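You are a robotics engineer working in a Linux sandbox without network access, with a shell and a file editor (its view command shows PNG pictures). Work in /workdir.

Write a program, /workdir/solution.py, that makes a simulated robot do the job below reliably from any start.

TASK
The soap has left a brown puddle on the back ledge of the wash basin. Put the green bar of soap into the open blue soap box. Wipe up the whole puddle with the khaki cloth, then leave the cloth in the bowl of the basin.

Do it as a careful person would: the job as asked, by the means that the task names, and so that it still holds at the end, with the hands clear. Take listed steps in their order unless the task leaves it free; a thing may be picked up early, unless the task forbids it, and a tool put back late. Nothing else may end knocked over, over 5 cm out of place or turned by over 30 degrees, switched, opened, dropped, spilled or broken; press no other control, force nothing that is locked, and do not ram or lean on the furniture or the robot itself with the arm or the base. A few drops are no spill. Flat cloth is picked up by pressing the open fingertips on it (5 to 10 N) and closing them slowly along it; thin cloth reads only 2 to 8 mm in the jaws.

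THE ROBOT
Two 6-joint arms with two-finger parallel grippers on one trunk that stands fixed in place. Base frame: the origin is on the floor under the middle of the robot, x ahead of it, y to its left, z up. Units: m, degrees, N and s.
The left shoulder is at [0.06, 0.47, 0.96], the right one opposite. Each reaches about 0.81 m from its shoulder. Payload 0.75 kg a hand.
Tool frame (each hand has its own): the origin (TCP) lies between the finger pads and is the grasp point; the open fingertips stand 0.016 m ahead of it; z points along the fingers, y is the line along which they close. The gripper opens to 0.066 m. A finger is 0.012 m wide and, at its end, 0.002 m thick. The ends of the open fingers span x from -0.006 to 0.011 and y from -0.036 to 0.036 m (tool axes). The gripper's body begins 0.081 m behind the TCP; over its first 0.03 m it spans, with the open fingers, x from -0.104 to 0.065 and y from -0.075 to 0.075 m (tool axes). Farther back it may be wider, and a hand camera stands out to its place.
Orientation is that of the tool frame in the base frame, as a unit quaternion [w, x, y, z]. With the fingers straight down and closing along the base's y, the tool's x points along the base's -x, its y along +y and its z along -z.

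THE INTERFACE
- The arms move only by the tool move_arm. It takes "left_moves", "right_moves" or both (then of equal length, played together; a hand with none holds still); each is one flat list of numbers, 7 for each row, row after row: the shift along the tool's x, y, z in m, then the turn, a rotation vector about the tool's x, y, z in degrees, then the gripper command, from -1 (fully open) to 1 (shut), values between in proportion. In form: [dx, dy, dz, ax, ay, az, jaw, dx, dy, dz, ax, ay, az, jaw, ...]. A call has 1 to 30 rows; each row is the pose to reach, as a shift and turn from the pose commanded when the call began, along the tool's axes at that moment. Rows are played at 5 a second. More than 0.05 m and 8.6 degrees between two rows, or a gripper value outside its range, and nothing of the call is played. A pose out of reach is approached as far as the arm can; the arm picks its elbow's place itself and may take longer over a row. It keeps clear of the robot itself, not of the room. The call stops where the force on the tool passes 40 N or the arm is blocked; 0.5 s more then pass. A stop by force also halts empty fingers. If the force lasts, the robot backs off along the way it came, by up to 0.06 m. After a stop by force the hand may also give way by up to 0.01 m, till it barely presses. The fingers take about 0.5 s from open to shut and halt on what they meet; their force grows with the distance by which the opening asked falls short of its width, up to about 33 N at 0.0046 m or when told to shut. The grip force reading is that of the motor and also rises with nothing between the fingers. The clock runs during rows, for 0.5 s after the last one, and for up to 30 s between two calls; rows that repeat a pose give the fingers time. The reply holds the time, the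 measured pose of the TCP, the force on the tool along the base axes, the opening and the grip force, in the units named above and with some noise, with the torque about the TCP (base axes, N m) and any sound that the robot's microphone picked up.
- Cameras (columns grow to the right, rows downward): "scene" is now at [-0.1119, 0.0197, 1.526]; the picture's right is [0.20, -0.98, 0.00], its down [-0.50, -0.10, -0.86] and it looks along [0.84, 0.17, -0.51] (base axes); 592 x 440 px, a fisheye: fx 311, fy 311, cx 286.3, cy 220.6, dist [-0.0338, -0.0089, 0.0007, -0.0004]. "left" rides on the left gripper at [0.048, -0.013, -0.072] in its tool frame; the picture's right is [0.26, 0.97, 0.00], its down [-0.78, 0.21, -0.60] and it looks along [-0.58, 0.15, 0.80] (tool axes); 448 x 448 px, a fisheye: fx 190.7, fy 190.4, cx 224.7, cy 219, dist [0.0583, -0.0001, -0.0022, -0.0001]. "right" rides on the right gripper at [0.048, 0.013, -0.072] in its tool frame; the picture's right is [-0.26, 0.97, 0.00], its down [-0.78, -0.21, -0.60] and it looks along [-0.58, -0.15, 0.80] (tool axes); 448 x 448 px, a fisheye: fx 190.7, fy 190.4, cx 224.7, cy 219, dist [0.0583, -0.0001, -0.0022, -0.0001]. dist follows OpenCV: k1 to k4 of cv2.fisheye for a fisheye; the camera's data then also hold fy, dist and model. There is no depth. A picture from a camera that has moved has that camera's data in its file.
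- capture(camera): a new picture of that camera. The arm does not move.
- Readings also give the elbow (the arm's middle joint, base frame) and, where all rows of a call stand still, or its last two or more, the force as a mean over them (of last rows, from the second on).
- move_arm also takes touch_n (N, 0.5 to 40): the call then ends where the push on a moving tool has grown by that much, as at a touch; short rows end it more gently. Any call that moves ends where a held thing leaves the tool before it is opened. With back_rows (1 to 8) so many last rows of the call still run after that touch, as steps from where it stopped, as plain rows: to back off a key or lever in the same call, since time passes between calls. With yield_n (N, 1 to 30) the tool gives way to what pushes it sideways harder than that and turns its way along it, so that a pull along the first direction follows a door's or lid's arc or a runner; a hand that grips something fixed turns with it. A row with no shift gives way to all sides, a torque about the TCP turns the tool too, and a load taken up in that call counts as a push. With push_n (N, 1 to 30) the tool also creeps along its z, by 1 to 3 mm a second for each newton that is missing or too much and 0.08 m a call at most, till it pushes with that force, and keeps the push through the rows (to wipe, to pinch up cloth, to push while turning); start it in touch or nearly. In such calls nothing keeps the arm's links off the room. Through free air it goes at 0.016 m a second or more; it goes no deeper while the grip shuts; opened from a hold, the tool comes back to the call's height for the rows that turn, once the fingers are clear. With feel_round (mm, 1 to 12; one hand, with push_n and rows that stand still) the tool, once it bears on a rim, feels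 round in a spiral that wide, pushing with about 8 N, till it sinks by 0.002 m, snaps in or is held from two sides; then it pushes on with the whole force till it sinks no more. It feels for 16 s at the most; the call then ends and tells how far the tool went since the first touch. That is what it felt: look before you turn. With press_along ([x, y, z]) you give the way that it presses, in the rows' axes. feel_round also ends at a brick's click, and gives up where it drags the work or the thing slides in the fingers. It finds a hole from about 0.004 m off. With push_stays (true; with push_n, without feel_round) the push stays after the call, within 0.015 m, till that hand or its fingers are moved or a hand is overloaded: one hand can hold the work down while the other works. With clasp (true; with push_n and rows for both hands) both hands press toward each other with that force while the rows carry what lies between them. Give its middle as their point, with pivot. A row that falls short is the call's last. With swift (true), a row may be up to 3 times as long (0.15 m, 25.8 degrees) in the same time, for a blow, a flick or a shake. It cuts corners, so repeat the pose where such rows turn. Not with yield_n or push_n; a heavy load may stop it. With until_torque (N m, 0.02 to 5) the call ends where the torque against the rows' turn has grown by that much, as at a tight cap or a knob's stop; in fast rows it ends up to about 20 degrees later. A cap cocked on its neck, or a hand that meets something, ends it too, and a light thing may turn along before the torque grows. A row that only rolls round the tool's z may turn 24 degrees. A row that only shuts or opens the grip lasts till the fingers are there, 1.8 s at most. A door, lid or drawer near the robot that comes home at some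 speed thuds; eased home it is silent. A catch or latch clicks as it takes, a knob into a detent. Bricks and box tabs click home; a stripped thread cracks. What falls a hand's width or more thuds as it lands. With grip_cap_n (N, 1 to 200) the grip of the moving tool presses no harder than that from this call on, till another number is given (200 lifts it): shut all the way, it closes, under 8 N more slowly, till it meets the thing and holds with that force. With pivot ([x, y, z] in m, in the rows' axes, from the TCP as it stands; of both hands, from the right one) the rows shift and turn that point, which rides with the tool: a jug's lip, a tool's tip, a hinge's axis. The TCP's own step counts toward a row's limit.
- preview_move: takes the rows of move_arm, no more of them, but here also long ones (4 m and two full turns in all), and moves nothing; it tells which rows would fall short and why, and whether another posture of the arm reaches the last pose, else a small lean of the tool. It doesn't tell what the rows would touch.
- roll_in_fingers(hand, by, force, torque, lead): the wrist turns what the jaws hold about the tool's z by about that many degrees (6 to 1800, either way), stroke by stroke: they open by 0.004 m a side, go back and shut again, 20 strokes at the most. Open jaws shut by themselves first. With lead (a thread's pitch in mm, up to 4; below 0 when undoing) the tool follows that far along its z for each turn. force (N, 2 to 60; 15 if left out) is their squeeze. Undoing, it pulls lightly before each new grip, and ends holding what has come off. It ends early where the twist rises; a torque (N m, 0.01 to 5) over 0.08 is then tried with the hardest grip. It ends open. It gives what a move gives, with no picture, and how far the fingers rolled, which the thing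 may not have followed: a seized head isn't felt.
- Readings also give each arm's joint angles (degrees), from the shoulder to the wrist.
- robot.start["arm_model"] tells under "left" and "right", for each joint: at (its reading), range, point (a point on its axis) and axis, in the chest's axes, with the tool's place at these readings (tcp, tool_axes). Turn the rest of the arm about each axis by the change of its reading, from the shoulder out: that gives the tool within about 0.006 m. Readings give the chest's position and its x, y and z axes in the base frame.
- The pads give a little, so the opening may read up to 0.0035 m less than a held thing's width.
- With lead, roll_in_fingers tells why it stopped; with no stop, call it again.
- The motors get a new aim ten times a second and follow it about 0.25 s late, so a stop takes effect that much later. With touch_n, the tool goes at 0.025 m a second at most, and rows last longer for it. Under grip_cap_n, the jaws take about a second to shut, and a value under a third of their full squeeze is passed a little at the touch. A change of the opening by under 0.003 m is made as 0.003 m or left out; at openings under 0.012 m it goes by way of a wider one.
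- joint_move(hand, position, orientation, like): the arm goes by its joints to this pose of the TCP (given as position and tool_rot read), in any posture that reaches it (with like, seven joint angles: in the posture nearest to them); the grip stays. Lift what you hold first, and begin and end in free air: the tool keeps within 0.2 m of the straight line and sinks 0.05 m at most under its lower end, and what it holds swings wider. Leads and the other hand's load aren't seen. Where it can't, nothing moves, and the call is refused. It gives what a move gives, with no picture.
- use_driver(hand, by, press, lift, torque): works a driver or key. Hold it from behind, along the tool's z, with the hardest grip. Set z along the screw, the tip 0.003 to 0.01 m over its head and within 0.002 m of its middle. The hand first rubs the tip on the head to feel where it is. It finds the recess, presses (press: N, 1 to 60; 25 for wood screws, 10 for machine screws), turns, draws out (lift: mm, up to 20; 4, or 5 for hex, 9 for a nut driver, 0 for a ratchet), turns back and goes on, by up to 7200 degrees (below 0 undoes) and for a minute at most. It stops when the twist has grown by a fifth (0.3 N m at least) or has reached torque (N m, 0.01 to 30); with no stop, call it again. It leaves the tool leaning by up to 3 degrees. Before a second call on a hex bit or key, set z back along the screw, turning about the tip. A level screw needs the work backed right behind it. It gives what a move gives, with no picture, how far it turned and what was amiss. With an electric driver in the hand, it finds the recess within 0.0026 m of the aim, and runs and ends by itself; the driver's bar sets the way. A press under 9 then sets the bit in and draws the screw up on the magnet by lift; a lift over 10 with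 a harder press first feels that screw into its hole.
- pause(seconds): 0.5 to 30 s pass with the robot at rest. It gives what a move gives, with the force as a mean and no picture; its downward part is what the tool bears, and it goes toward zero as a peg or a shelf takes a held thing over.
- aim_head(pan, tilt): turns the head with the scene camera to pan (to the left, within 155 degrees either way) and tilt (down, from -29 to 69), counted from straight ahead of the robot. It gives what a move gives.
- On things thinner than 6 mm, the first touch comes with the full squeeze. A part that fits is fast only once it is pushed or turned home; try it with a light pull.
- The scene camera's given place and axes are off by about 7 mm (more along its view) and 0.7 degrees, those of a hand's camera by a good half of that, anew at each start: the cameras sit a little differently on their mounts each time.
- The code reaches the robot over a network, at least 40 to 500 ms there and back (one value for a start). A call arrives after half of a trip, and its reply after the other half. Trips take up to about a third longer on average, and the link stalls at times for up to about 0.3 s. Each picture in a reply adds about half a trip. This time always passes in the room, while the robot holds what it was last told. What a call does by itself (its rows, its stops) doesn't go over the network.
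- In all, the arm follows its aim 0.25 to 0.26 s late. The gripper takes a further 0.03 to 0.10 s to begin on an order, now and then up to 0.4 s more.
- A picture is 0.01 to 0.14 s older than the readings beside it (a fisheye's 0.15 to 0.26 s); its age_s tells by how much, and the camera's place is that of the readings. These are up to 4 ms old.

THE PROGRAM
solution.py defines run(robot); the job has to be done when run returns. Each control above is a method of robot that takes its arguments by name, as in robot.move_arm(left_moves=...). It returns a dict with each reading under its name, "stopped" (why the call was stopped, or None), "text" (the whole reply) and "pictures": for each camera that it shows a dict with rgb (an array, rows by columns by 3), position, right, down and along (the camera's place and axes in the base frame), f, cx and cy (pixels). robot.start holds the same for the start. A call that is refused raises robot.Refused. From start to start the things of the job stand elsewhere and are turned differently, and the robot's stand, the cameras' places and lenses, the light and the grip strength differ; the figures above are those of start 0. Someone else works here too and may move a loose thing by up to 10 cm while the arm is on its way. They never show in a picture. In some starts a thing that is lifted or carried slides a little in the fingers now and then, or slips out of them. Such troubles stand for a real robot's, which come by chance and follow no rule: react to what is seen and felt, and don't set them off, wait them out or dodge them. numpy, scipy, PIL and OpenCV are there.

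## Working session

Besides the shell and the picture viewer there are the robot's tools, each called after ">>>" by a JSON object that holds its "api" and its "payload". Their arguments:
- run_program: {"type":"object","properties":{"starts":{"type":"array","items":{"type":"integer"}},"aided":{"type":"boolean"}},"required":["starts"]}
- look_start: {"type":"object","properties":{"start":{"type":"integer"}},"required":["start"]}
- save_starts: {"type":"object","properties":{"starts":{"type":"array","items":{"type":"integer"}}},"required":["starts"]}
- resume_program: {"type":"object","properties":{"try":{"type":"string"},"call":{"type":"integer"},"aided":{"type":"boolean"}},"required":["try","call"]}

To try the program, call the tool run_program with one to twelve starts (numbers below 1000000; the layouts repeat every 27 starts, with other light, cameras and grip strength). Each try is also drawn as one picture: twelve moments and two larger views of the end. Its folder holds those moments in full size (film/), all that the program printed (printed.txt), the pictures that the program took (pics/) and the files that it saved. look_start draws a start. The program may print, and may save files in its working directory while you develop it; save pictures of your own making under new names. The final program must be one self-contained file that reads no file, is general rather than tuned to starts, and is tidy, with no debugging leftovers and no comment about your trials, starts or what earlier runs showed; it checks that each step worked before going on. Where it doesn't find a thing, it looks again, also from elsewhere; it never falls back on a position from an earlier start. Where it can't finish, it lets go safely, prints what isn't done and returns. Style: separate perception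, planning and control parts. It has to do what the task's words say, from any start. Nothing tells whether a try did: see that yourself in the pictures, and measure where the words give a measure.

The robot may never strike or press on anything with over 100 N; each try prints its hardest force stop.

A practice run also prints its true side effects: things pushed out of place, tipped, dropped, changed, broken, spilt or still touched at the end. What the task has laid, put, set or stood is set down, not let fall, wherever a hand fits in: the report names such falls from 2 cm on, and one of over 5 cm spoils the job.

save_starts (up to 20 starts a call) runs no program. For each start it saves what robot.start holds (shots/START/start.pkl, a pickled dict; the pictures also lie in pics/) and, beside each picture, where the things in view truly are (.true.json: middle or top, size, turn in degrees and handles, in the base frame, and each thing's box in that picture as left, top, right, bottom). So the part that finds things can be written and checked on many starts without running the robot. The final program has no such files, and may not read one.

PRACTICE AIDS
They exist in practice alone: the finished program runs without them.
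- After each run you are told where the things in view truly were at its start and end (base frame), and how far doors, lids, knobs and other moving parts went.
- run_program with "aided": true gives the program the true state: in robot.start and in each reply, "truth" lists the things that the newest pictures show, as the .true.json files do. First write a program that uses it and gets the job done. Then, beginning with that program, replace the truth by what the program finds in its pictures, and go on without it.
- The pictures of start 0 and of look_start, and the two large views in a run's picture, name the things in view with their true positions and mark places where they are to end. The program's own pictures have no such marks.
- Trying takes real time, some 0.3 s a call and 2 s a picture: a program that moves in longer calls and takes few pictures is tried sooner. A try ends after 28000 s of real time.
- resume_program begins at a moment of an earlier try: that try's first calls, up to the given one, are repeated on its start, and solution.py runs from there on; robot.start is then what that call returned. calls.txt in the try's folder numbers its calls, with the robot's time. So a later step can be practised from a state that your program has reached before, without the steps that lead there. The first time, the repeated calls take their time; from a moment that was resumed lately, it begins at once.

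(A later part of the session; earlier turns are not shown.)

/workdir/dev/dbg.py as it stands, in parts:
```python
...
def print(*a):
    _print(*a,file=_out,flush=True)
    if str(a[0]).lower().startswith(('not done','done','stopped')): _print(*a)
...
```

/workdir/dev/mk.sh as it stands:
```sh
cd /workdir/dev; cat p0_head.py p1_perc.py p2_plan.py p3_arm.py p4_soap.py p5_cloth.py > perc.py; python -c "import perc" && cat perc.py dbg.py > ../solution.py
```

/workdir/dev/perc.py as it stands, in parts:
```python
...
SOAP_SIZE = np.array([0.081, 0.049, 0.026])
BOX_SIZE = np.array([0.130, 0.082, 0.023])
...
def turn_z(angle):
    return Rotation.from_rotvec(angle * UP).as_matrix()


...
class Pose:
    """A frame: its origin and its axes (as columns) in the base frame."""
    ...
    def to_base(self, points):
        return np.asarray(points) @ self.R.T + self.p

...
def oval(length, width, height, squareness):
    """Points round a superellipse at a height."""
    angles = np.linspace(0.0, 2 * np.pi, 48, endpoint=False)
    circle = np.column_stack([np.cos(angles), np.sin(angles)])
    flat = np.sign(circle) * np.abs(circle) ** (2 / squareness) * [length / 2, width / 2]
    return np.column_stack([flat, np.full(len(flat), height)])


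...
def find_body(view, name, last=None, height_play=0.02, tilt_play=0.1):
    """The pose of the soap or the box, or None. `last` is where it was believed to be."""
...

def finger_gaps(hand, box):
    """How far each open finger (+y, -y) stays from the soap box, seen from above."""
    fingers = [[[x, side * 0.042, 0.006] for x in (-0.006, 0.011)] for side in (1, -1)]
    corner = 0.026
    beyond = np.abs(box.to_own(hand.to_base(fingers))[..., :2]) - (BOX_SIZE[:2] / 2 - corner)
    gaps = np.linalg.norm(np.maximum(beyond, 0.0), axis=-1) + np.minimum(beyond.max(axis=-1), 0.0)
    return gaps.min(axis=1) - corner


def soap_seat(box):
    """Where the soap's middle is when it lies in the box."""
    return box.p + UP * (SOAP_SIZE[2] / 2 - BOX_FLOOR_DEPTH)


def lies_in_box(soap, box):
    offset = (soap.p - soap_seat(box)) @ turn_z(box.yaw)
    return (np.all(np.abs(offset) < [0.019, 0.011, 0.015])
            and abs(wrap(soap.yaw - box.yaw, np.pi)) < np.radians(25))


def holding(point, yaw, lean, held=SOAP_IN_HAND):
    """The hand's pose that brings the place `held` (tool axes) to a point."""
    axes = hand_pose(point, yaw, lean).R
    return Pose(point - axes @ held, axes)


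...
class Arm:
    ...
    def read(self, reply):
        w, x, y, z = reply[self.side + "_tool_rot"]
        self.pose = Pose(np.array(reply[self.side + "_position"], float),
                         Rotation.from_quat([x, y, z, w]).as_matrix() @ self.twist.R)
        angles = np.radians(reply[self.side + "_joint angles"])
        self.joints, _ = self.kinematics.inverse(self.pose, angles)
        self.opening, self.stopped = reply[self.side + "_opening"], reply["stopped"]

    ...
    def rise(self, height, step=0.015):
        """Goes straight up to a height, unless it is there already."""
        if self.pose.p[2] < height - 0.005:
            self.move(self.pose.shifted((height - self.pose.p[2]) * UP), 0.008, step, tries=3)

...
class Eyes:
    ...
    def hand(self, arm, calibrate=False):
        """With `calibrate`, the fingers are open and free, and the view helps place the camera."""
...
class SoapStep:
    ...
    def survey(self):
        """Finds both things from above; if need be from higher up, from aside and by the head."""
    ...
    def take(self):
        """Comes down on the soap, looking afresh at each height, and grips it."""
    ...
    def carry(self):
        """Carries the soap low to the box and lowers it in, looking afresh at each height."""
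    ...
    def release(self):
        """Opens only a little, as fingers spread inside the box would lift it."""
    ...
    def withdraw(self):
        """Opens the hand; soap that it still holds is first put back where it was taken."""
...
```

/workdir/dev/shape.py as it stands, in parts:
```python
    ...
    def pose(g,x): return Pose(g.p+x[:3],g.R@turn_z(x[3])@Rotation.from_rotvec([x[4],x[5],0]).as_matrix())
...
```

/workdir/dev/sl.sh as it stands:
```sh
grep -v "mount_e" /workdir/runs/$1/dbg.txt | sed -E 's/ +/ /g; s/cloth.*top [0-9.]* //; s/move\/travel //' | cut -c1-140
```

```bash
cd /workdir/dev; cat p4_soap.py; cat hack_soap.py dbg.py
```

```text
class SoapStep:
    """Puts the soap into its box."""
    GOAL = "put the soap into its box"
    TRIES = 5
    CARRY_HEIGHT = 0.036

    def __init__(self, arm, eyes, basin):
        self.arm, self.eyes, self.basin = arm, eyes, basin
        self.soap = self.box = None

    def run(self):
        self.survey()
        for _ in range(self.TRIES):
            if lies_in_box(self.soap, self.box):
                return
            if self.take() and self.carry():
                self.release()
            self.withdraw()
            self.survey()
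        if not lies_in_box(self.soap, self.box):
            raise Unfinished("the soap does not lie in its box")

    def spot(self, view):
        """Notes what the view shows of the soap and the box; tells whether it shows both."""
        soap, box = find_body(view, "soap", self.soap), find_body(view, "box", self.box)
        self.soap, self.box = soap or self.soap, box or self.box
        return soap is not None and box is not None

    def look_down(self, height, shift=0.0):
        """A view from above the middle between the soap and the box."""
        arm, known = self.arm, [thing.p for thing in (self.soap, self.box) if thing is not None]
        point = np.mean(known, axis=0) + height * UP + shift
        pose = plan_lookout(arm.kinematics, arm.joints, point)
        if pose is not None:
            arm.rise(pose.p[2] - 0.03)
            arm.move(pose, 0.01)
        return self.eyes.hand(arm, calibrate=True)

    def survey(self):
        """Finds both things from above; if need be from higher up, from aside and by the head."""
        if self.soap is None:
            self.spot(self.eyes.hand(self.arm))
        for height, aside, pan in ((0.15, 0.0, 10), (0.22, 0.05, 40), (0.22, -0.05, -20), (0.3, 0.0, 10)):
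            if self.soap or self.box:
                if self.spot(self.look_down(height, np.array([aside, 0.0, 0.0]))):
                    return
            self.spot(self.eyes.scene(pan, 55))
        raise Unfinished("the soap and its box were not both found")

    def take(self):
        """Comes down on the soap, looking afresh at each height, and grips it."""
        arm, heights, level = self.arm, (0.06, 0.03, 0.0), 0
        for _ in range(9):
            grasp = plan_soap_grasp(arm.kinematics, arm.joints, self.soap, self.box, self.basin,
                                    free=level == 0)
            if grasp is None:
                raise Unfinished("the soap or its box is out of reach")
            arm.rise(grasp.p[2] + heights[level])
            arrived = arm.move(grasp.shifted(heights[level] * UP), (0.008, 0.004, 0.003)[level],
                               (0.025, 0.015, 0.01)[level], (5, 4, 2)[level])
            soap = find_body(self.eyes.hand(arm, calibrate=level < 2), "soap", self.soap)
            if soap is None:
                return False
            off = np.abs((soap.p - self.soap.p) @ grasp.R)
            turned = abs(wrap(soap.yaw - self.soap.yaw, np.pi))
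            self.soap = soap
            if not arrived or off.max() > 0.03 or turned > 0.4:
                level = 0
            elif level == 0 or np.all(off < [0.012, 0.007, 0.007]) and turned < 0.15:
                level += 1
            else:
                level = 1
            if level == len(heights):
                arm.set_opening(0.0, rows=8)
                return self.holds_soap()
        return False

    def holds_soap(self):
        return 0.75 * SOAP_SIZE[1] < self.arm.opening < SOAP_SIZE[1] + 0.002

    def soap_in_hand(self, view):
        """Where the soap's middle is taken to be (tool axes), so that the fingertips stay clear."""
        expected = Pose(view.tool.to_base(SOAP_IN_HAND), turn_z(view.tool.yaw))
        soap = find_body(view, "soap", expected, height_play=0.006)
        held = SOAP_IN_HAND if soap is None else view.tool.to_own(soap.p)
        return np.clip(held, [-0.03, -0.002, 0.0125], [0.04, 0.002, 0.025])

    def carry(self):
        """Carries the soap low to the box and lowers it in, looking afresh at each height."""
        arm, heights, level = self.arm, (self.CARRY_HEIGHT, 0.02, 0.003), 0
        held = SOAP_IN_HAND
        for _ in range(9):
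            drop, _ = plan_soap_drop(arm.kinematics, arm.joints, self.box, self.basin, held,
                                     free=level == 0)
            if drop is None:
                raise Unfinished("the soap box is out of reach")
            arm.rise(drop.p[2] + heights[level], step=0.012)
            if self.holds_soap():
                arm.move(drop.shifted(heights[level] * UP), (0.006, 0.004, 0.003)[level],
                         (0.018, 0.01, 0.006)[level], (5, 4, 2)[level])
            if not self.holds_soap():
                return False
            if level == 2:
                return True
            view = self.eyes.hand(arm)
            box = find_body(view, "box", self.box, 0.005, 0.05) or self.seek_box()
            held = self.soap_in_hand(view)
            off = np.abs((view.tool.to_base(held) - box.p) @ turn_z(box.yaw))[:2]
            turned = abs(wrap(box.yaw - view.tool.yaw, np.pi))
            self.box = box
            aligned = np.all(off < [0.012, 0.008]) and turned < 0.15 and not arm.stopped
            level = level + 1 if aligned else 0
        return False

    def seek_box(self):
        """Looks for the box from higher up and by the head while the hand holds the soap."""
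        for height in (0.08, 0.13):
            self.arm.rise(self.box.p[2] + height)
            box = (find_body(self.eyes.hand(self.arm), "box", self.box, 0.005, 0.05)
                   or find_body(self.eyes.scene(10, 55), "box", self.box, 0.005, 0.05))
            if box is not None:
                return box
        raise Unfinished("the soap box was not found again")

    def release(self):
        """Opens only a little, as fingers spread inside the box would lift it."""
        arm, seated = self.arm, self.arm.pose
        for spare in (0.003, 0.0):
            arm.set_opening(SOAP_SIZE[1] + spare, rows=3)
            arm.rise(seated.p[2] + 0.025, step=0.006)
            box = find_body(self.eyes.hand(arm), "box", self.box, 0.02, 0.05)
            if box is None or box.p[2] < self.box.p[2] + 0.014:
                break
            arm.move(seated, 0.003, 0.008, 2)
        self.soap = Pose(soap_seat(self.box), self.box.R)

    def withdraw(self):
        """Opens the hand; soap that it still holds is first put back where it was taken."""
        arm = self.arm
        if arm.jaw > 0 and self.holds_soap():
            back = Pose(self.soap.p - arm.pose.R @ SOAP_IN_HAND + 0.002 * UP, arm.pose.R)
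            if np.linalg.norm((back.p - arm.pose.p)[:2]) > 0.01:
                arm.rise(back.p[2] + self.CARRY_HEIGHT)
                arm.move(back.shifted(self.CARRY_HEIGHT * UP))
            arm.move(back, 0.003, 0.01, 2)
        elif arm.opening < 0.75 * SOAP_SIZE[1]:
            arm.rise(self.box.p[2] + 0.05)
        arm.set_opening(FULL_OPENING)

    def leave(self):
        """Lets go of what the hand may hold and draws it back."""
        if self.arm.jaw > -1:
            self.withdraw()
        self.arm.park()
# lets the soap go part-way on its first carry
_carry=SoapStep.carry; _once=[]
def _hc(s):
    if _once: return _carry(s)
    _once.append(1); arm=s.arm
    f=[0.45,0.6,0.75,0.9][int(abs(_R[0].start['right_position'][0])*1e4)%4]
    drop,_=plan_soap_drop(arm.kinematics,arm.joints,s.box,s.basin)
    arm.rise(drop.p[2]+0.036,step=0.012)
    arm.move(arm.pose.towards(drop.shifted(0.036*UP),f),0.01,0.018)
    arm.send([(STILL,-1.0)]*3); arm.send([(STILL,1.0)]*3); print('HACK dropped at',f)
    return False
SoapStep.carry=_hc


# ---------------- development only ----------------
import pickle, sys
np.set_printoptions(precision=4,suppress=True,linewidth=200)
LOG=[]; _out=open('dbg.txt','w'); _print=print
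def print(*a):
    _print(*a,file=_out,flush=True)
    if str(a[0]).lower().startswith(('not done','done','stopped')): _print(*a)
def _truth(r):
    o=''
    for t in r.get('truth',[]) or []:
        if t['name'] in('bar of soap','soap box'): o+=' %s%s %s/%s'%(t['name'][-4:],t['centre'],t['yaw'],t['tilt'])
        if t['name']=='khaki wiping cloth': o+=' cloth%s top %s'%(t['centre'],t['top_z'])
    return o
def _caller():
    f=sys._getframe(2); n=[]
    while f and len(n)<3:
        if not f.f_code.co_name.startswith('_'): n.append(f.f_code.co_name)
        f=f.f_back
    return '/'.join(n[::-1])
class _Robot:
    def __init__(s,r): s._r=r; s.start=r.start; s.Refused=r.Refused; s.n=0; s.last=None
    def __getattr__(s,k):
        f=getattr(s._r,k)
        def _g(**kw):
            r=f(**kw); s.n+=1; s.last=r
            if k=='move_arm':
                side='left' if 'left_moves' in kw else 'right'
                print('%3d %5.1f %-26s %s n%2d p%s o%.4f F%s %s %s'%(s.n,r['time'],_caller()[:-5],side[0],len(kw[side+'_moves'])//7,np.array(r[side+'_position']),r[side+'_opening'],np.round(r[side+'_contact_force']).astype(int),{a:b for a,b in kw.items() if a in('push_n',)} or '',(r['stopped'] or '')[:100]))
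            elif k=='capture': print('%3d       %-26s cap %s%s'%(s.n,_caller(),kw['camera'],_truth(r)))
            return r
        return _g
def _wrap_fn(name,show):
    f=globals()[name]
    def _g(*a,**k):
        r=f(*a,**k); print('            %s ->'%name,show(r,*a)); return r
    globals()[name]=_g
_pose=lambda r:None if r is None else '%s yaw %.0f'%(r.p,np.degrees(r.yaw))
_wrap_fn('find_body',lambda r,v,n,*a:'%s %s'%(n,_pose(r))+(' tool %s'%(v.tool.to_own(r.p)*1000).round(1) if r and v.tool else ''))
_wrap_fn('mount_error',lambda r,*a:(r*1000).round(1))
_wrap_fn('find_basin',lambda r,*a:_pose(r))
_wrap_fn('plan_pinch',lambda r,k,j,ch,cl:'%s z %s clear %.3f cloth %s %s %.0f'%(_pose(r),r.R[:,2].round(2),clearance(ch.basin,r.p,r.R),ch.points[cl].min(0)[:2],ch.points[cl].max(0)[:2],cl.sum()*0.04) if r else None)
_wrap_fn('plan_route',lambda r,b,s,g:'%d to %s clear %.3f'%(len(r),g.p,clearance(b,g.p,g.R)))
_wrap_fn('lies_in_bowl',lambda r,p:'%s %s'%(r,p.mean(0)))
def _wrap_m(cls,name,show):
    f=getattr(cls,name)
    def _g(*a,**k):
        r=f(*a,**k); print('            %s ->'%name,show(r,*a)); return r
    setattr(cls,name,_g)
_wrap_m(BasinMap,'aligned_basin',lambda r,s:'%s edges %s %s roll now %.1f'%(_pose(r),s.back is not None,s.left is not None,np.degrees(_cr(s)[0])))
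_cr=BasinMap.camera_roll
_wrap_m(BasinMap,'camera_roll',lambda r,s:np.degrees(r).round(1))
_wrap_m(BasinMap,'puddle',lambda r,s:None if r is None else '%s %s'%(s.points[r].min(0)[:2],s.points[r].max(0)[:2]))
_wrap_m(BasinMap,'stains',lambda r,s,*a:'view %.2f brown %.2f cm2'%(r[0].mean(),r[1]*1e4))
_ob=BasinMap.__init__
def _bi(s,view,basin):
    _ob(s,view,basin); LOG[-1]['basin']=(basin.p,basin.R)
BasinMap.__init__=_bi
_oi=View.__init__
def _vi(s,picture,white,camera=None,tool=None,opening=FULL_OPENING):
    _oi(s,picture,white,camera,tool,opening)
    LOG.append(dict(n=_R[0].n,who=_caller(),pic=picture,white=white,camera=camera and (camera.p,camera.R),tool=tool and (tool.p,tool.R),opening=opening,truth=_R[0].last and _R[0].last.get('truth')))
View.__init__=_vi
HACK=''
#HACK
_R=[None]; _run=run
def run(robot):
    _R[0]=_Robot(robot)
    try: _run(_R[0])
    finally: pickle.dump(LOG,open('log.pkl','wb'))
```

```bash
cd /workdir/dev; cat p5_cloth.py
```

```text
class ClothStep:
    """Wipes up the puddle and leaves the cloth in the bowl."""
    GOAL = "wipe up the puddle and leave the cloth in the bowl"
    TRIES = 7
    HOVER = 0.032
    TRACE = 0.3e-4

    def __init__(self, arm, eyes, basin):
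        self.arm, self.eyes, self.basin = arm, eyes, basin
        self.spill, self.wiped = None, False

    def run(self):
        self.find_puddle()
        for _ in range(self.TRIES):
            if not self.holds_cloth():
                self.pinch(*self.find_cloth())
            if self.holds_cloth() and not self.wiped:
                self.wipe()
            if self.holds_cloth() and self.wiped:
                self.lay_in_bowl()
            if self.wiped and not self.holds_cloth():
                chart, cloth = self.find_cloth()
                if lies_in_bowl(chart.own[cloth]) and self.inspect_ledge():
                    return
        raise Unfinished("the cloth is not in the bowl" if self.wiped else "the ledge is not clean")

    def go(self, goal, within=0.006, step=0.02):
        *corners, goal = plan_route(self.basin, self.arm.pose, goal)
        return (all(self.arm.move(corner, 0.015, step) for corner in corners)
                and self.arm.move(goal, within, step))

    def hover(self, x, y):
        """Holds the hand low over the ledge, where it stays under the shelf."""
        return self.go(over_basin(self.basin, [x, y, self.HOVER], 8, 35))

    def chart(self, calibrate=False):
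        return BasinMap(self.eyes.hand(self.arm, calibrate), self.basin)

    def head_chart(self):
        self.draw_back()
        return BasinMap(self.eyes.scene_of(self.basin.to_base(BOWL_MIDDLE)), self.basin)

    def overviews(self):
        """Charts of the whole basin: by the hand from two places, then by the head."""
        for y in (0.08, -0.06):
            self.go(over_basin(self.basin, [-0.3, y, 0.12], 10, 20), 0.015)
            yield self.chart()
        yield self.head_chart()

    def find_puddle(self):
        """Finds the puddle from afar; from close by, levels the hand and measures the ledge."""
        for far in chain([self.head_chart()], self.overviews()):
            puddle = far.puddle()
            if puddle is None:
                continue
            _, y, _ = far.own[puddle].mean(axis=0)
            self.hover(-LEDGE_DEPTH + 0.02, y - 0.03)
            self.arm.note_turn(self.chart(calibrate=True).camera_roll())
            self.hover(-LEDGE_DEPTH + 0.02, y - 0.03)
            view = self.eyes.hand(self.arm, calibrate=True)
            self.basin = BasinMap(view, self.basin).aligned_basin()
            near = BasinMap(view, self.basin)
            puddle = near.puddle()
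            if puddle is not None:
                self.spill = near.own[puddle][:, :2].min(axis=0), near.own[puddle][:, :2].max(axis=0)
                return
        raise Unfinished("the puddle was not found")

    def find_cloth(self):
        """A chart that shows the cloth, and its cells."""
        if self.arm.opening < PINCH_OPENING - 0.005:
            self.lift()
            self.arm.set_opening(PINCH_OPENING)
        for chart in chain([self.chart()], self.overviews()):
            cloth = chart.cloth()
            if cloth is not None and chart.seen[grow(cloth, 3) & ~cloth].mean() > 0.6:
                return chart, cloth
        raise Unfinished("the cloth was not found on the basin")

    def holds_cloth(self):
        return self.arm.jaw > 0.9 and 0.0006 < self.arm.opening < 0.035

    def lift(self):
        tips = self.basin.to_own(self.arm.pose.to_base(FINGERTIP))
        self.arm.rise(self.arm.pose.p[2] + basin_surface(tips) + self.HOVER - tips[2], 0.01)

    def pinch(self, chart, cloth):
        """Comes over the cloth till it lies as last seen, presses on it and closes the fingers."""
        arm, pose = self.arm, None
        arm.set_opening(PINCH_OPENING, rows=1)
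        for _ in range(5):
            last, pose = pose, plan_pinch(arm.kinematics, arm.joints, chart, cloth)
            if pose is None:
                raise Unfinished("the hand finds no room at the cloth")
            if last and np.linalg.norm(pose.p - last.p) < 0.015 and np.allclose(pose.R, last.R):
                break
            self.go(pose.shifted(self.HOVER * UP), 0.004)
            chart = self.chart(calibrate=True)
            cloth = chart.cloth()
            if cloth is None:
                return
        arm.move(pose.shifted(0.018 * UP), 0.004, 0.01, 2)
        arm.move(pose.shifted(0.003 * UP), step=0.006, tries=1)
        arm.press(7, rows=10)
        arm.set_opening(0.0, rows=16, **arm.pressing(7))
        self.lift()

    def wipe(self):
        """Wipes to and fro with a steady push, then looks whether the ledge is clean."""
        arm = self.arm
        first, *poses = plan_strokes(self.basin, *self.spill)
        if not (self.go(first.shifted(0.02 * UP), 0.005, 0.015) and self.holds_cloth()):
            return
        arm.move(first.shifted(0.002 * UP), step=0.006, tries=1)
        arm.press(5, rows=5)
        for k, pose in enumerate(poses):
            arm.slide(pose.p, 5, slack=0.018 if k else 0.008)
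            if arm.stopped or not self.holds_cloth():
                break
        self.lift()
        self.inspect_ledge()

    def inspect_ledge(self):
        """Looks at the puddle's place till nearly all of it has been seen; True if it is clean."""
        low, high = self.spill
        x, y = (low[0] + high[0]) / 2, low[1]
        beside, before = [(x, y - 0.045), (x - 0.03, y - 0.055)], [(x - 0.06, y + 0.01)]
        seen = False
        for place in beside if self.holds_cloth() else before + beside:
            self.hover(*place)
            in_view, brown = self.chart().stains(low - 0.008, high + 0.008)
            seen = seen | in_view
            if brown > self.TRACE or seen.mean() > 0.82:
                break
        self.wiped = brown <= self.TRACE and seen.mean() > 0.4
        return self.wiped

    def lay_in_bowl(self):
        """Takes the cloth down along the bowl's side, sets it on the floor and lets go."""
        for pose in plan_way_into_bowl(self.basin):
            if not (self.go(pose, 0.008, 0.015) and self.holds_cloth()):
                return
        arm = self.arm
        arm.set_opening(FULL_OPENING, rows=6)
        arm.move(arm.pose.shifted(self.basin.R @ [-0.02, 0.0, 0.09]), 0.01, 0.012)

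    def draw_back(self):
        """Parks the hand, which first comes out from under the shelf."""
        x, y, z = self.basin.to_own(self.arm.pose.p)
        if x > -0.25:
            self.go(Pose(self.basin.to_base([-0.28, y, max(z, 0.07)]), self.arm.pose.R), 0.015)
        if np.linalg.norm(self.arm.pose.p - PARKING[self.arm.side]) > 0.04:
            self.arm.park()

    def leave(self):
        """Lets go of what the hand may hold and draws it back."""
        if self.holds_cloth():
            self.lay_in_bowl()
        if self.arm.jaw > -1:
            self.arm.set_opening(FULL_OPENING)
        self.draw_back()


def locate_basin(eyes):
    for pan in (-20, 5, -45, 30):
        basin = find_basin(eyes.scene(pan, 45))
        if basin is not None:
            return basin
    raise Unfinished("the basin was not found")


def run(robot):
    left, right = Arm(robot, "left"), Arm(robot, "right")
    eyes = Eyes(robot, (left, right))
    to_do = [(SoapStep, left), (ClothStep, right)]
    try:
        right.park()
        basin = locate_basin(eyes)
        while to_do:
            kind, arm = to_do[0]
            step = kind(arm, eyes, basin)
            try:
                step.run()
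                to_do.pop(0)
            finally:
                step.leave()
    except (Unfinished, robot.Refused) as trouble:
        print(f"Stopped: {trouble}.")
    print("Not done: " + "; ".join(kind.GOAL for kind, _ in to_do) + "." if to_do else "Done.")
```

```bash
cd /workdir/dev; ls ../runs | tail -12; sh sl.sh 015_start50 | cut -c1-220 | head -90; cat show.py; ls ../runs/015_start50 ../runs/015_start50/pics
```

```text
014_start51
014_start52
014_start53
014_start54
014_start56
014_start58
015_start11
015_start16
015_start19
015_start50
015_start52
015_start6
 1 3.0 r n12 p[ 0.3094 -0.442 1.0832] o0.0660 F[10 3 6] 
 3 run/locate_basin/scene cap scene soap[0.383, 0.123, 0.702] 17.0/2 box[0.502, 0.093, 0.699] -91.0/0
 find_basin -> [ 0.727 -0.322 0.85 ] yaw 1
 4 run/survey/hand cap left soap[0.383, 0.123, 0.702] 17.0/2 box[0.502, 0.093, 0.699] -91.0/0
 find_body -> soap [0.4022 0.1088 0.7044] yaw -168 tool [-116.6 69. 351.5]
 find_body -> box [0.5147 0.068 0.7117] yaw 82 tool [-229.2 28.6 343. ]
 5 8.6 l n13 p[0.4923 0.0902 0.8531] o0.0660 F[-26 22 -2] 
 6 survey/look_down/hand cap left soap[0.383, 0.123, 0.702] 17.0/2 box[0.502, 0.093, 0.699] -91.0/0
 find_body -> soap [0.3875 0.1338 0.697 ] yaw -167 tool [103.6 42.3 156.9]
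 find_body -> box [0.5024 0.091 0.7001] yaw 83 tool [-11.3 -0.3 152.6]
 7 11.2 l n 7 p[0.3909 0.136 0.7663] o0.0660 F[ 15 -15 -7] 
 8 run/take/hand cap left soap[0.383, 0.123, 0.702] 17.0/2 box[0.502, 0.093, 0.699] -91.0/0
 find_body -> soap [0.3794 0.1202 0.7013] yaw -170 tool [ 15.1 -13.1 64.9]
 9 13.5 l n 5 p[0.384 0.1222 0.7443] o0.0660 F[-10 14 6] 
 10 run/take/hand cap left soap[0.383, 0.123, 0.702] 17.0/2 box[0.502, 0.093, 0.699] -91.0/0
 find_body -> soap [0.38 0.1185 0.7015] yaw -170 tool [ 4.9 -2.2 42.4]
 11 15.8 l n 5 p[0.3851 0.12 0.7104] o0.0660 F[-11 12 7] 
 12 run/take/hand cap left soap[0.383, 0.123, 0.702] 17.0/2 box[0.502, 0.093, 0.699] -91.0/0
 find_body -> soap [0.3784 0.1185 0.7018] yaw -169 tool [ 7.1 -0.1 7.9]
 13 19.2 take/set_opening l n10 p[0.3865 0.1177 0.7103] o0.0451 F[-2 4 4] 
 14 21.2 l n 6 p[0.3851 0.1189 0.7446] o0.0451 F[ 12 -13 -11] 
 15 25.1 l n16 p[0.4901 0.0992 0.7531] o0.0451 F[-12 10 4] 
 16 26.6 run/run l n 3 p[0.4915 0.098 0.7535] o0.0660 F[-15 11 4] 
 17 28.3 run/run l n 3 p[0.4914 0.0979 0.7535] o0.0000 F[-6 4 3] 
HACK dropped at 0.9
 18 30.4 withdraw/set_opening l n 6 p[0.4912 0.0976 0.7535] o0.0659 F[-6 4 4] 
 19 32.5 l n 7 p[0.4909 0.0984 0.8145] o0.0659 F[ -2 3 -10] 
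 20 33.9 l n 4 p[0.4493 0.1386 0.8555] o0.0659 F[ 18 -16 -5] 
 21 survey/look_down/hand cap left soap[0.509, 0.097, 0.704] 85.0/11 box[0.5, 0.093, 0.699] -92.0/0
 find_body -> soap [0.5101 0.088 0.6988] yaw 79 tool [ 33.2 -69.5 157.3]
 find_body -> box [0.4983 0.0858 0.7006] yaw 82 tool [ 38.3 -58.7 155.3]
 22 36.7 l n 6 p[0.5161 0.093 0.7702] o0.0659 F[-14 11 4] 
 23 run/take/hand cap left soap[0.509, 0.097, 0.704] 85.0/11 box[0.5, 0.093, 0.699] -92.0/0
 find_body -> soap [0.5099 0.0936 0.7024] yaw 80 tool [-4.4 15.5 65.8]
 24 38.6 l n 3 p[0.516 0.0982 0.742 ] o0.0659 F[-24 18 6] 
 25 run/take/hand cap left soap[0.509, 0.097, 0.704] 85.0/11 box[0.5, 0.093, 0.699] -92.0/0
 find_body -> soap [0.5077 0.093 0.7029] yaw 79 tool [ 5.3 10.6 38.2]
 26 40.4 l n 4 p[0.5146 0.097 0.7152] o0.0659 F[-4 6 6] 
 27 run/take/hand cap left soap[0.509, 0.097, 0.704] 85.0/11 box[0.5, 0.093, 0.699] -92.0/0
 find_body -> soap [0.5063 0.0918 0.7031] yaw 79 tool [ 6.2 8.4 11.3]
 28 72.2 take/set_opening l n10 p[0.5149 0.0963 0.7143] o0.0474 F[-18 16 8] 
 29 74.1 l n 6 p[0.5115 0.0979 0.74 ] o0.0473 F[ 23 -18 -13] 
 30 75.2 l n 2 p[0.5139 0.0977 0.7503] o0.0473 F[ 26 -22 -10] 
 31 76.3 l n 2 p[0.499 0.0923 0.7523] o0.0472 F[ 25 -21 -10] 
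 32 run/carry/hand cap left soap[0.5, 0.091, 0.744] 89.0/6 box[0.489, 0.089, 0.737] -91.0/0
 find_body -> box [0.4888 0.0846 0.7311] yaw 83 tool [ 8.1 11.1 20.2]
 find_body -> soap [0.4983 0.0857 0.7416] yaw -99 tool [ 6.3 0.9 10.4]
 33 78.4 l n 4 p[0.4976 0.0911 0.7829] o0.0472 F[10 -7 -9] 
 34 79.7 l n 3 p[0.4928 0.0896 0.7915] o0.0472 F[-24 22 1] 
 35 80.8 l n 2 p[0.4914 0.0897 0.7867] o0.0472 F[ 7 -4 6] 
 36 run/carry/hand cap left soap[0.491, 0.089, 0.779] 89.0/10 box[0.48, 0.087, 0.772] -91.0/5
 find_body -> box [0.4801 0.0833 0.7654] yaw 84 tool [ 8. 11. 20.9]
 find_body -> soap [0.4899 0.0838 0.7762] yaw -98 tool [ 6.4 1.2 10.2]
 37 83.2 l n 6 p[0.4896 0.0909 0.8113] o0.0472 F[ -2 2 -11] 
 38 84.4 l n 2 p[0.4838 0.0884 0.8226] o0.0472 F[ 28 -24 -5] 
 39 run/carry/hand cap left soap[0.484, 0.087, 0.815] 89.0/10 box[0.472, 0.085, 0.808] -90.0/5
 find_body -> box [0.4717 0.0824 0.8016] yaw 85 tool [ 7.5 11.4 20.7]
 find_body -> soap [0.4821 0.0824 0.8122] yaw -98 tool [ 6.3 1. 10.1]
 40 86.3 l n 4 p[0.484 0.0881 0.8548] o0.0472 F[ 6 -5 -9] 
 41 87.4 l n 2 p[0.4737 0.0889 0.8567] o0.0472 F[ 26 -25 -3] 
 42 run/carry/hand cap left soap[0.473, 0.087, 0.849] 91.0/10 box[0.462, 0.085, 0.842] -89.0/5
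 find_body -> box [0.4622 0.0825 0.8357] yaw 86 tool [ 7.6 11.4 20.8]
 find_body -> soap [0.4724 0.0829 0.8463] yaw -96 tool [ 6.3 1.2 10.2]
 43 89.4 l n 4 p[0.4733 0.0887 0.8857] o0.0472 F[ -2 1 -11] 
 44 90.5 l n 2 p[0.4647 0.0886 0.8922] o0.0470 F[ 27 -24 -1] 
 45 run/carry/hand cap left soap[0.464, 0.087, 0.885] 92.0/10 box[0.453, 0.085, 0.877] -88.0/5
 find_body -> box [0.4532 0.0824 0.8707] yaw 87 tool [ 7.5 11.2 20.8]
 find_body -> soap [0.4634 0.083 0.8816] yaw -95 tool [6.2 1. 9.9]
 46 92.5 l n 4 p[0.4632 0.089 0.9228] o0.0470 F[ -1 1 -10] 
 47 93.5 l n 2 p[0.4552 0.0884 0.9257] o0.0470 F[ 27 -25 3] 
 48 run/carry/hand cap left soap[0.455, 0.087, 0.918] 92.0/10 box[0.444, 0.085, 0.911] -88.0/5
 find_body -> box [0.4435 0.0821 0.9045] yaw 87 tool [ 7.4 11.2 20.9]
 find_body -> soap [0.4537 0.0826 0.9156] yaw -94 tool [6.2 1. 9.9]
 49 95.5 l n 4 p[0.4546 0.0888 0.9589] o0.0470 F[-23 22 -10] 
 50 96.6 l n 2 p[0.447 0.0878 0.9577] o0.0470 F[ 27 -26 4] 
 51 run/carry/hand cap left soap[0.446, 0.086, 0.951] 93.0/10 box[0.435, 0.084, 0.943] -87.0/5
 find_body -> box [0.4355 0.0814 0.9366] yaw 88 tool [ 7.4 11.1 20.6]
 find_body -> soap [0.4457 0.0821 0.9473] yaw -93 tool [ 6.2 1. 10. ]
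 52 98.6 l n 4 p[0.446 0.087 0.9921] o0.0470 F[-24 25 -12] 
 53 99.6 l n 2 p[0.4379 0.0876 0.989 ] o0.0470 F[ 28 -28 8] 
 54 run/carry/hand cap left soap[0.437, 0.086, 0.982] 94.0/10 box[0.426, 0.084, 0.974] -86.0/5
 find_body -> box [0.4265 0.0809 0.9679] yaw 89 tool [ 7.4 11.1 20.6]
 find_body -> soap [0.4366 0.0818 0.9785] yaw -92 tool [ 6.2 1. 10. ]
 55 101.5 l n 4 p[0.4367 0.0876 1.0213] o0.0470 F[-24 26 -14] 
 56 102.8 l n 2 p[0.4279 0.0879 1.022 ] o0.0476 F[-12 10 -4] stopped in row 2 (left hand): the force on the tool passed its limit at 40 N (t
 57 run/carry/hand cap left soap[0.395, 0.087, 0.704] 94.0/11 box[0.404, 0.085, 0.699] -85.0/0
 find_body -> box None
 58 104.5 l n 3 p[0.4302 0.0853 1.0284] o0.0000 F[-19 19 -10] 
 59 105.8 l n 3 p[0.429 0.0882 1.0526] o0.0000 F[-3 3 -3] 
 60 carry/seek_box/hand cap left soap[0.395, 0.087, 0.704] 94.0/11 box[0.404, 0.085, 0.699] -85.0/0
import sys,glob
from geo import *
d=sorted(glob.glob('/workdir/runs/%s*'%sys.argv[1]))[-1]
fs=[f for f in sorted(glob.glob(d+'/pics/*.png')) if '/000_' not in f]
n=int(sys.argv[2]) if len(sys.argv)>2 else 4
S=float(sys.argv[3]) if len(sys.argv)>3 else 1
if len(sys.argv)>4: fs=eval('fs['+sys.argv[4]+']')
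ims=[]
for f in fs:
    im=loadpic(f)['rgb']
    im=im[:int(sys.argv[5])] if len(sys.argv)>5 else im
    if 'scene' in f: im=np.clip(im[:,72:520]*1.6,0,255).astype(np.uint8)
    im=cv2.resize(im,None,fx=S,fy=S,interpolation=cv2.INTER_CUBIC)
    cv2.putText(im,f.split('/')[-1][:-4],(2,14),0,0.5,(255,255,0),1); ims.append(im)
save('/workdir/dev/a.png',tile(ims,n))
../runs/015_start50:
calls.txt
dbg.txt
film
film.png
log.pkl
pics
printed.txt
solution.py

../runs/015_start50/pics:
000_left.json
000_left.png
000_right.json
000_right.png
000_scene.json
000_scene.png
003_scene.json
003_scene.png
004_left.json
004_left.png
006_left.json
006_left.png
009_left.json
009_left.png
011_left.json
011_left.png
013_left.json
013_left.png
025_left.json
025_left.png
028_left.json
028_left.png
030_left.json
030_left.png
032_left.json
032_left.png
038_left.json
038_left.png
043_left.json
043_left.png
047_left.json
047_left.png
050_left.json
050_left.png
054_left.json
054_left.png
057_left.json
057_left.png
061_left.json
061_left.png
064_left.json
064_left.png
068_left.json
068_left.png
071_left.json
071_left.png
074_scene.json
074_scene.png
078_left.json
078_left.png
081_scene.json
081_scene.png
```

```bash
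cd /workdir/dev; python show.py 015_start50 3 1.1 '[6:12]'; cat ../runs/015_start50/calls.txt | head -40; python - <<'P'
import json
import glob
f=sorted(glob.glob('/workdir/shots/*/pics/*left.true.json'))[:1]
print(open(f[0]).read()[:2500] if f else None)
P
```

```text
1 3.0 s move_arm
2 4.6 s aim_head
3 4.8 s capture
4 5.2 s capture
5 8.6 s move_arm
6 8.8 s capture
7 11.2 s move_arm
8 11.4 s capture
9 13.5 s move_arm
10 13.7 s capture
11 15.8 s move_arm
12 16.0 s capture
13 19.2 s move_arm
14 21.2 s move_arm
15 25.1 s move_arm
16 26.6 s move_arm
17 28.3 s move_arm
18 30.4 s move_arm
19 32.5 s move_arm
20 33.9 s move_arm
21 34.1 s capture
22 36.7 s move_arm
23 36.9 s capture
24 38.6 s move_arm
25 38.8 s capture
26 40.4 s move_arm
27 40.6 s capture
28 72.2 s move_arm
29 74.1 s move_arm
30 75.2 s move_arm
31 76.3 s move_arm
32 76.5 s capture
33 78.4 s move_arm
34 79.7 s move_arm
35 80.8 s move_arm
36 81.0 s capture
37 83.2 s move_arm
38 84.4 s move_arm
39 84.5 s capture
40 86.3 s move_arm
{"time_s": 0.0, "things": [{"name": "bar of soap", "centre": [0.39, 0.043, 0.702], "size": [0.081, 0.049, 0.026], "yaw": 152.0, "tilt": 12, "foot_top_z": [0.683, 0.721], "box": [185, 119, 222, 157]}, {"name": "blue soap box", "top": [0.526, 0.109, 0.693], "size": [0.104, 0.058], "yaw": -100.0}, {"name": "khaki wiping cloth", "centre": [0.671, -0.247, 0.854], "corners": [[0.735, -0.313, 0.855], [0.728, -0.192, 0.859], [0.608, -0.198, 0.858], [0.619, -0.31, 0.852]], "top_z": 0.863, "own_corners": [[0.607, -0.287, 0.854], [0.619, -0.31, 0.852], [0.625, -0.304, 0.858], [0.613, -0.285, 0.853]], "lies_open": 0.28, "box": [46, 238, 78, 271]}, {"name": "wash basin", "top": [0.505, -0.347, 0.766], "size": [0.22, 0.17], "yaw": -90.0}, {"name": "storage box lid", "centre": [0.459, 0.096, 0.685], "size":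 [0.184, 0.236, 0.014], "yaw": -79.0, "tilt": 0, "foot_top_z": [0.678, 0.691], "box": [175, 117, 271, 217]}, {"name": "basin tap lever", "centre": [0.686, -0.347, 0.978], "handles": [[0.634, -0.352, 0.983]], "moves": "turns", "axis": [0.0, 0.0, 1.0], "pivot": [0.69, -0.347, 0.971], "now": 0.0, "shut_open": [0.0, 90.0]}, {"name": "soap box", "centre": [0.526, 0.109, 0.701], "size": [0.13, 0.082, 0.023], "yaw": -100.0, "tilt": 2, "foot_top_z": [0.687, 0.716], "box": [192, 178, 249, 221]}, {"name": "soap box lid", "centre": [0.68, -0.45, 1.122], "size": [0.126, 0.078, 0.028], "yaw": -90.0, "tilt": 0, "foot_top_z": [1.108, 1.136]}, {"name": "storage box", "centre": [0.459, 0.096, 0.622], "size": [0.17, 0.222, 0.124], "yaw": -79.0, "tilt": 0, "foot_top_z": [0.56, 0.684], "box": [182, 124, 264, 212]}, {"name": "clothes peg", "centre": [0.417, 0.085, 0.569], "size": [0.072, 0.009, 0.01], "yaw": 13.0, "tilt": 2, "foot_top_z": [0.564, 0.575]}, {"name": "clothes peg", "centre": [0.424, 0.037, 0.569], "size": [0.072, 0.009, 0.01], "yaw": 9.0, "tilt": 2, "foot_top_z": [0.564, 0.575]}]}Traceback (most recent call last):
  File "/workdir/dev/show.py", line 7, in <module>
    if len(sys.argv)>4: fs=eval('fs['+sys.argv[4]+']')
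                           ~~~~^^^^^^^^^^^^^^^^^^^^^^^
  File "<string>", line 1
    fs[[6:12]]
         ^
SyntaxError: invalid syntax
```

View /workdir/dev/a.png

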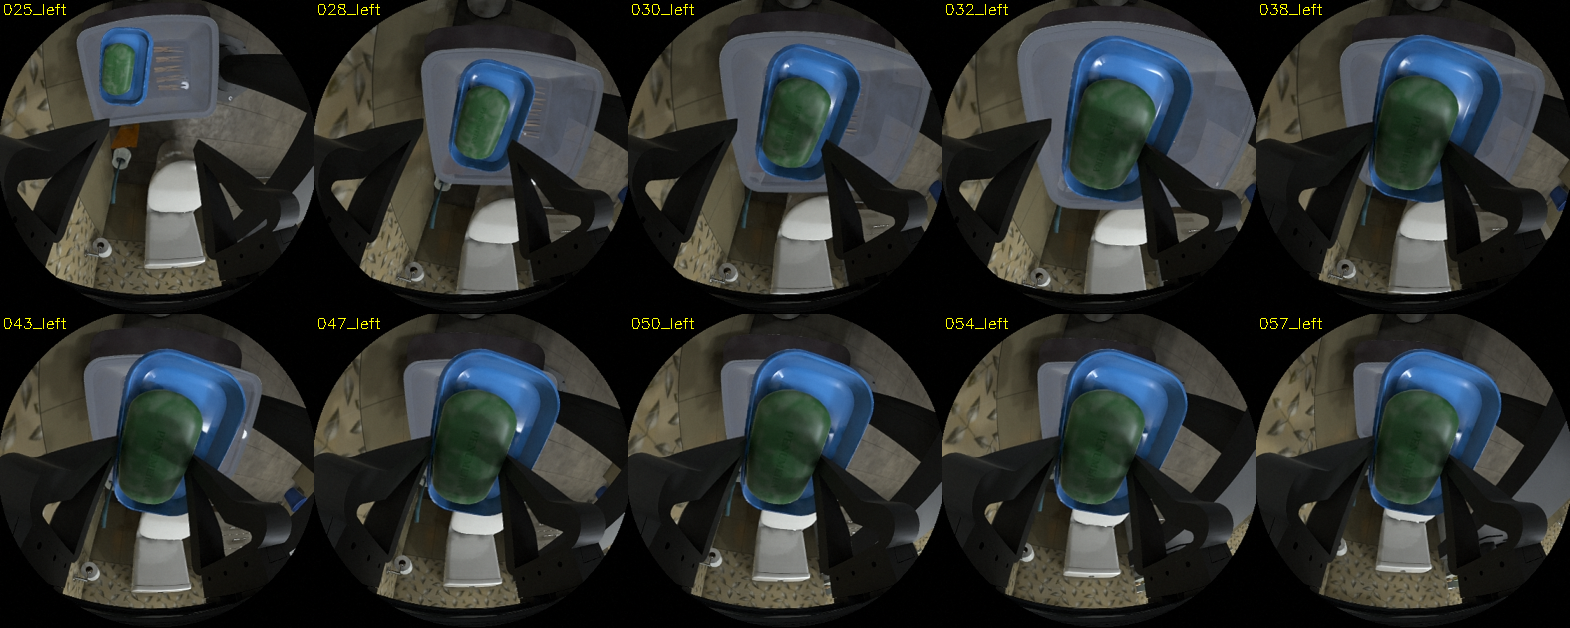

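```bash
cd /workdir/dev; python - <<'P'
s=open('p2_plan.py').read()
old=s[s.index('def lies_in_box'):s.index('def holding(')]
new='''def overhang(soap, box):
    """How far the soap's outline stands out over the box's, seen from above; below 0 inside."""
    outline = Pose(soap.p, turn_z(soap.yaw)).to_base(oval(*SOAP_SIZE[:2], 0.0, 3.5))
    return outside_box(outline, box).max()


def lies_in_box(soap, box, slack):
    return overhang(soap, box) < slack and abs(soap.p[2] - soap_seat(box)[2]) < 0.015


'''
s=s.replace(old,new)
old=s[s.index('def finger_gaps'):s.index('def soap_seat')]
new='''def outside_box(points, box):
    """How far points lie outside the soap box's outline, seen from above; below 0 inside."""
    corner = 0.026
    beyond = np.abs((points - box.p) @ turn_z(box.yaw))[..., :2] - (BOX_SIZE[:2] / 2 - corner)
    gaps = np.linalg.norm(np.maximum(beyond, 0.0), axis=-1) + np.minimum(beyond.max(axis=-1), 0.0)
    return gaps - corner


def finger_gaps(hand, box):
    """How far each open finger (+y, -y) stays from the soap box."""
    fingers = [[[x, side * 0.042, 0.006] for x in (-0.006, 0.011)] for side in (1, -1)]
    return outside_box(hand.to_base(fingers), box).min(axis=1)


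'''
s=s.replace(old,new)
open('p2_plan.py','w').write(s)

s=open('p4_soap.py').read()
s=s.replace('''        self.soap = self.box = None

    def run(self):
        self.survey()
        for _ in range(self.TRIES):
            if lies_in_box(self.soap, self.box):
                return
            if self.take() and self.carry():
                self.release()
            self.withdraw()
            self.survey()
        if not lies_in_box(self.soap, self.box):
''','''        self.soap = self.box = None
        self.slack = 0.0

    def run(self):
        self.survey()
        for _ in range(self.TRIES):
            if lies_in_box(self.soap, self.box, self.slack):
                return
            if self.take() and self.comes_free() and self.carry():
                self.release()
            self.withdraw()
            self.survey()
        if not lies_in_box(self.soap, self.box, self.slack):
''')
s=s.replace('''    def soap_in_hand(self, view):''','''    def box_hangs(self):
        """Whether the box has come up with the hand."""
        box = find_body(self.eyes.hand(self.arm), "box", self.box, 0.02, 0.05)
        return box is not None and box.p[2] > self.box.p[2] + 0.011

    def comes_free(self):
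        """Lifts soap that lay over the box a little; if the box comes too, the soap is inside it."""
        if outside_box(self.soap.p, self.box) < 0.0:
            self.arm.rise(self.arm.pose.p[2] + 0.022, step=0.006)
            if self.box_hangs():
                self.slack = 0.008
                return False
        return True

    def soap_in_hand(self, view):''')
s=s.replace('''            held = self.soap_in_hand(view)
''','''            if box.p[2] > self.box.p[2] + 0.02:
                return False
            held = self.soap_in_hand(view)
''')
s=s.replace('''            box = find_body(self.eyes.hand(arm), "box", self.box, 0.02, 0.05)
            if box is None or box.p[2] < self.box.p[2] + 0.014:
                break
''','''            if not self.box_hangs():
                break
''')
open('p4_soap.py','w').write(s)
P
sh mk.sh; python - <<'P'
import sys; sys.path.insert(0,'/workdir/dev')
from perc import *
box=Pose(np.zeros(3),np.eye(3))
for yaw in (0,10,20,30,45,90):
    print(yaw,[round(overhang(Pose(np.array([x,y,0.005]),turn_z(np.radians(yaw))),box)*1000,1) for x,y in ((0,0),(0,.012),(0,.016),(.019,0),(.024,0),(.019,.011),(.01,.008))])
P
grep -h "survey/look_down/hand" -A2 ../runs/01[1-5]*/dbg.txt | grep -c find_body
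```

```text
0 [np.float64(-16.5), np.float64(-4.5), np.float64(-0.5), np.float64(-5.5), np.float64(-0.5), np.float64(-4.7), np.float64(-8.5)]
10 [np.float64(-13.9), np.float64(-1.9), np.float64(2.1), np.float64(-4.9), np.float64(0.1), np.float64(-2.5), np.float64(-5.9)]
20 [np.float64(-10.4), np.float64(1.6), np.float64(5.6), np.float64(-4.8), np.float64(0.2), np.float64(0.6), np.float64(-2.4)]
30 [np.float64(-7.0), np.float64(5.0), np.float64(9.0), np.float64(-5.4), np.float64(-0.4), np.float64(4.0), np.float64(1.0)]
45 [np.float64(-2.9), np.float64(9.1), np.float64(13.1), np.float64(-2.9), np.float64(-2.9), np.float64(8.1), np.float64(5.1)]
90 [np.float64(-0.5), np.float64(11.5), np.float64(15.5), np.float64(-0.5), np.float64(-0.5), np.float64(10.5), np.float64(7.5)]
74
```

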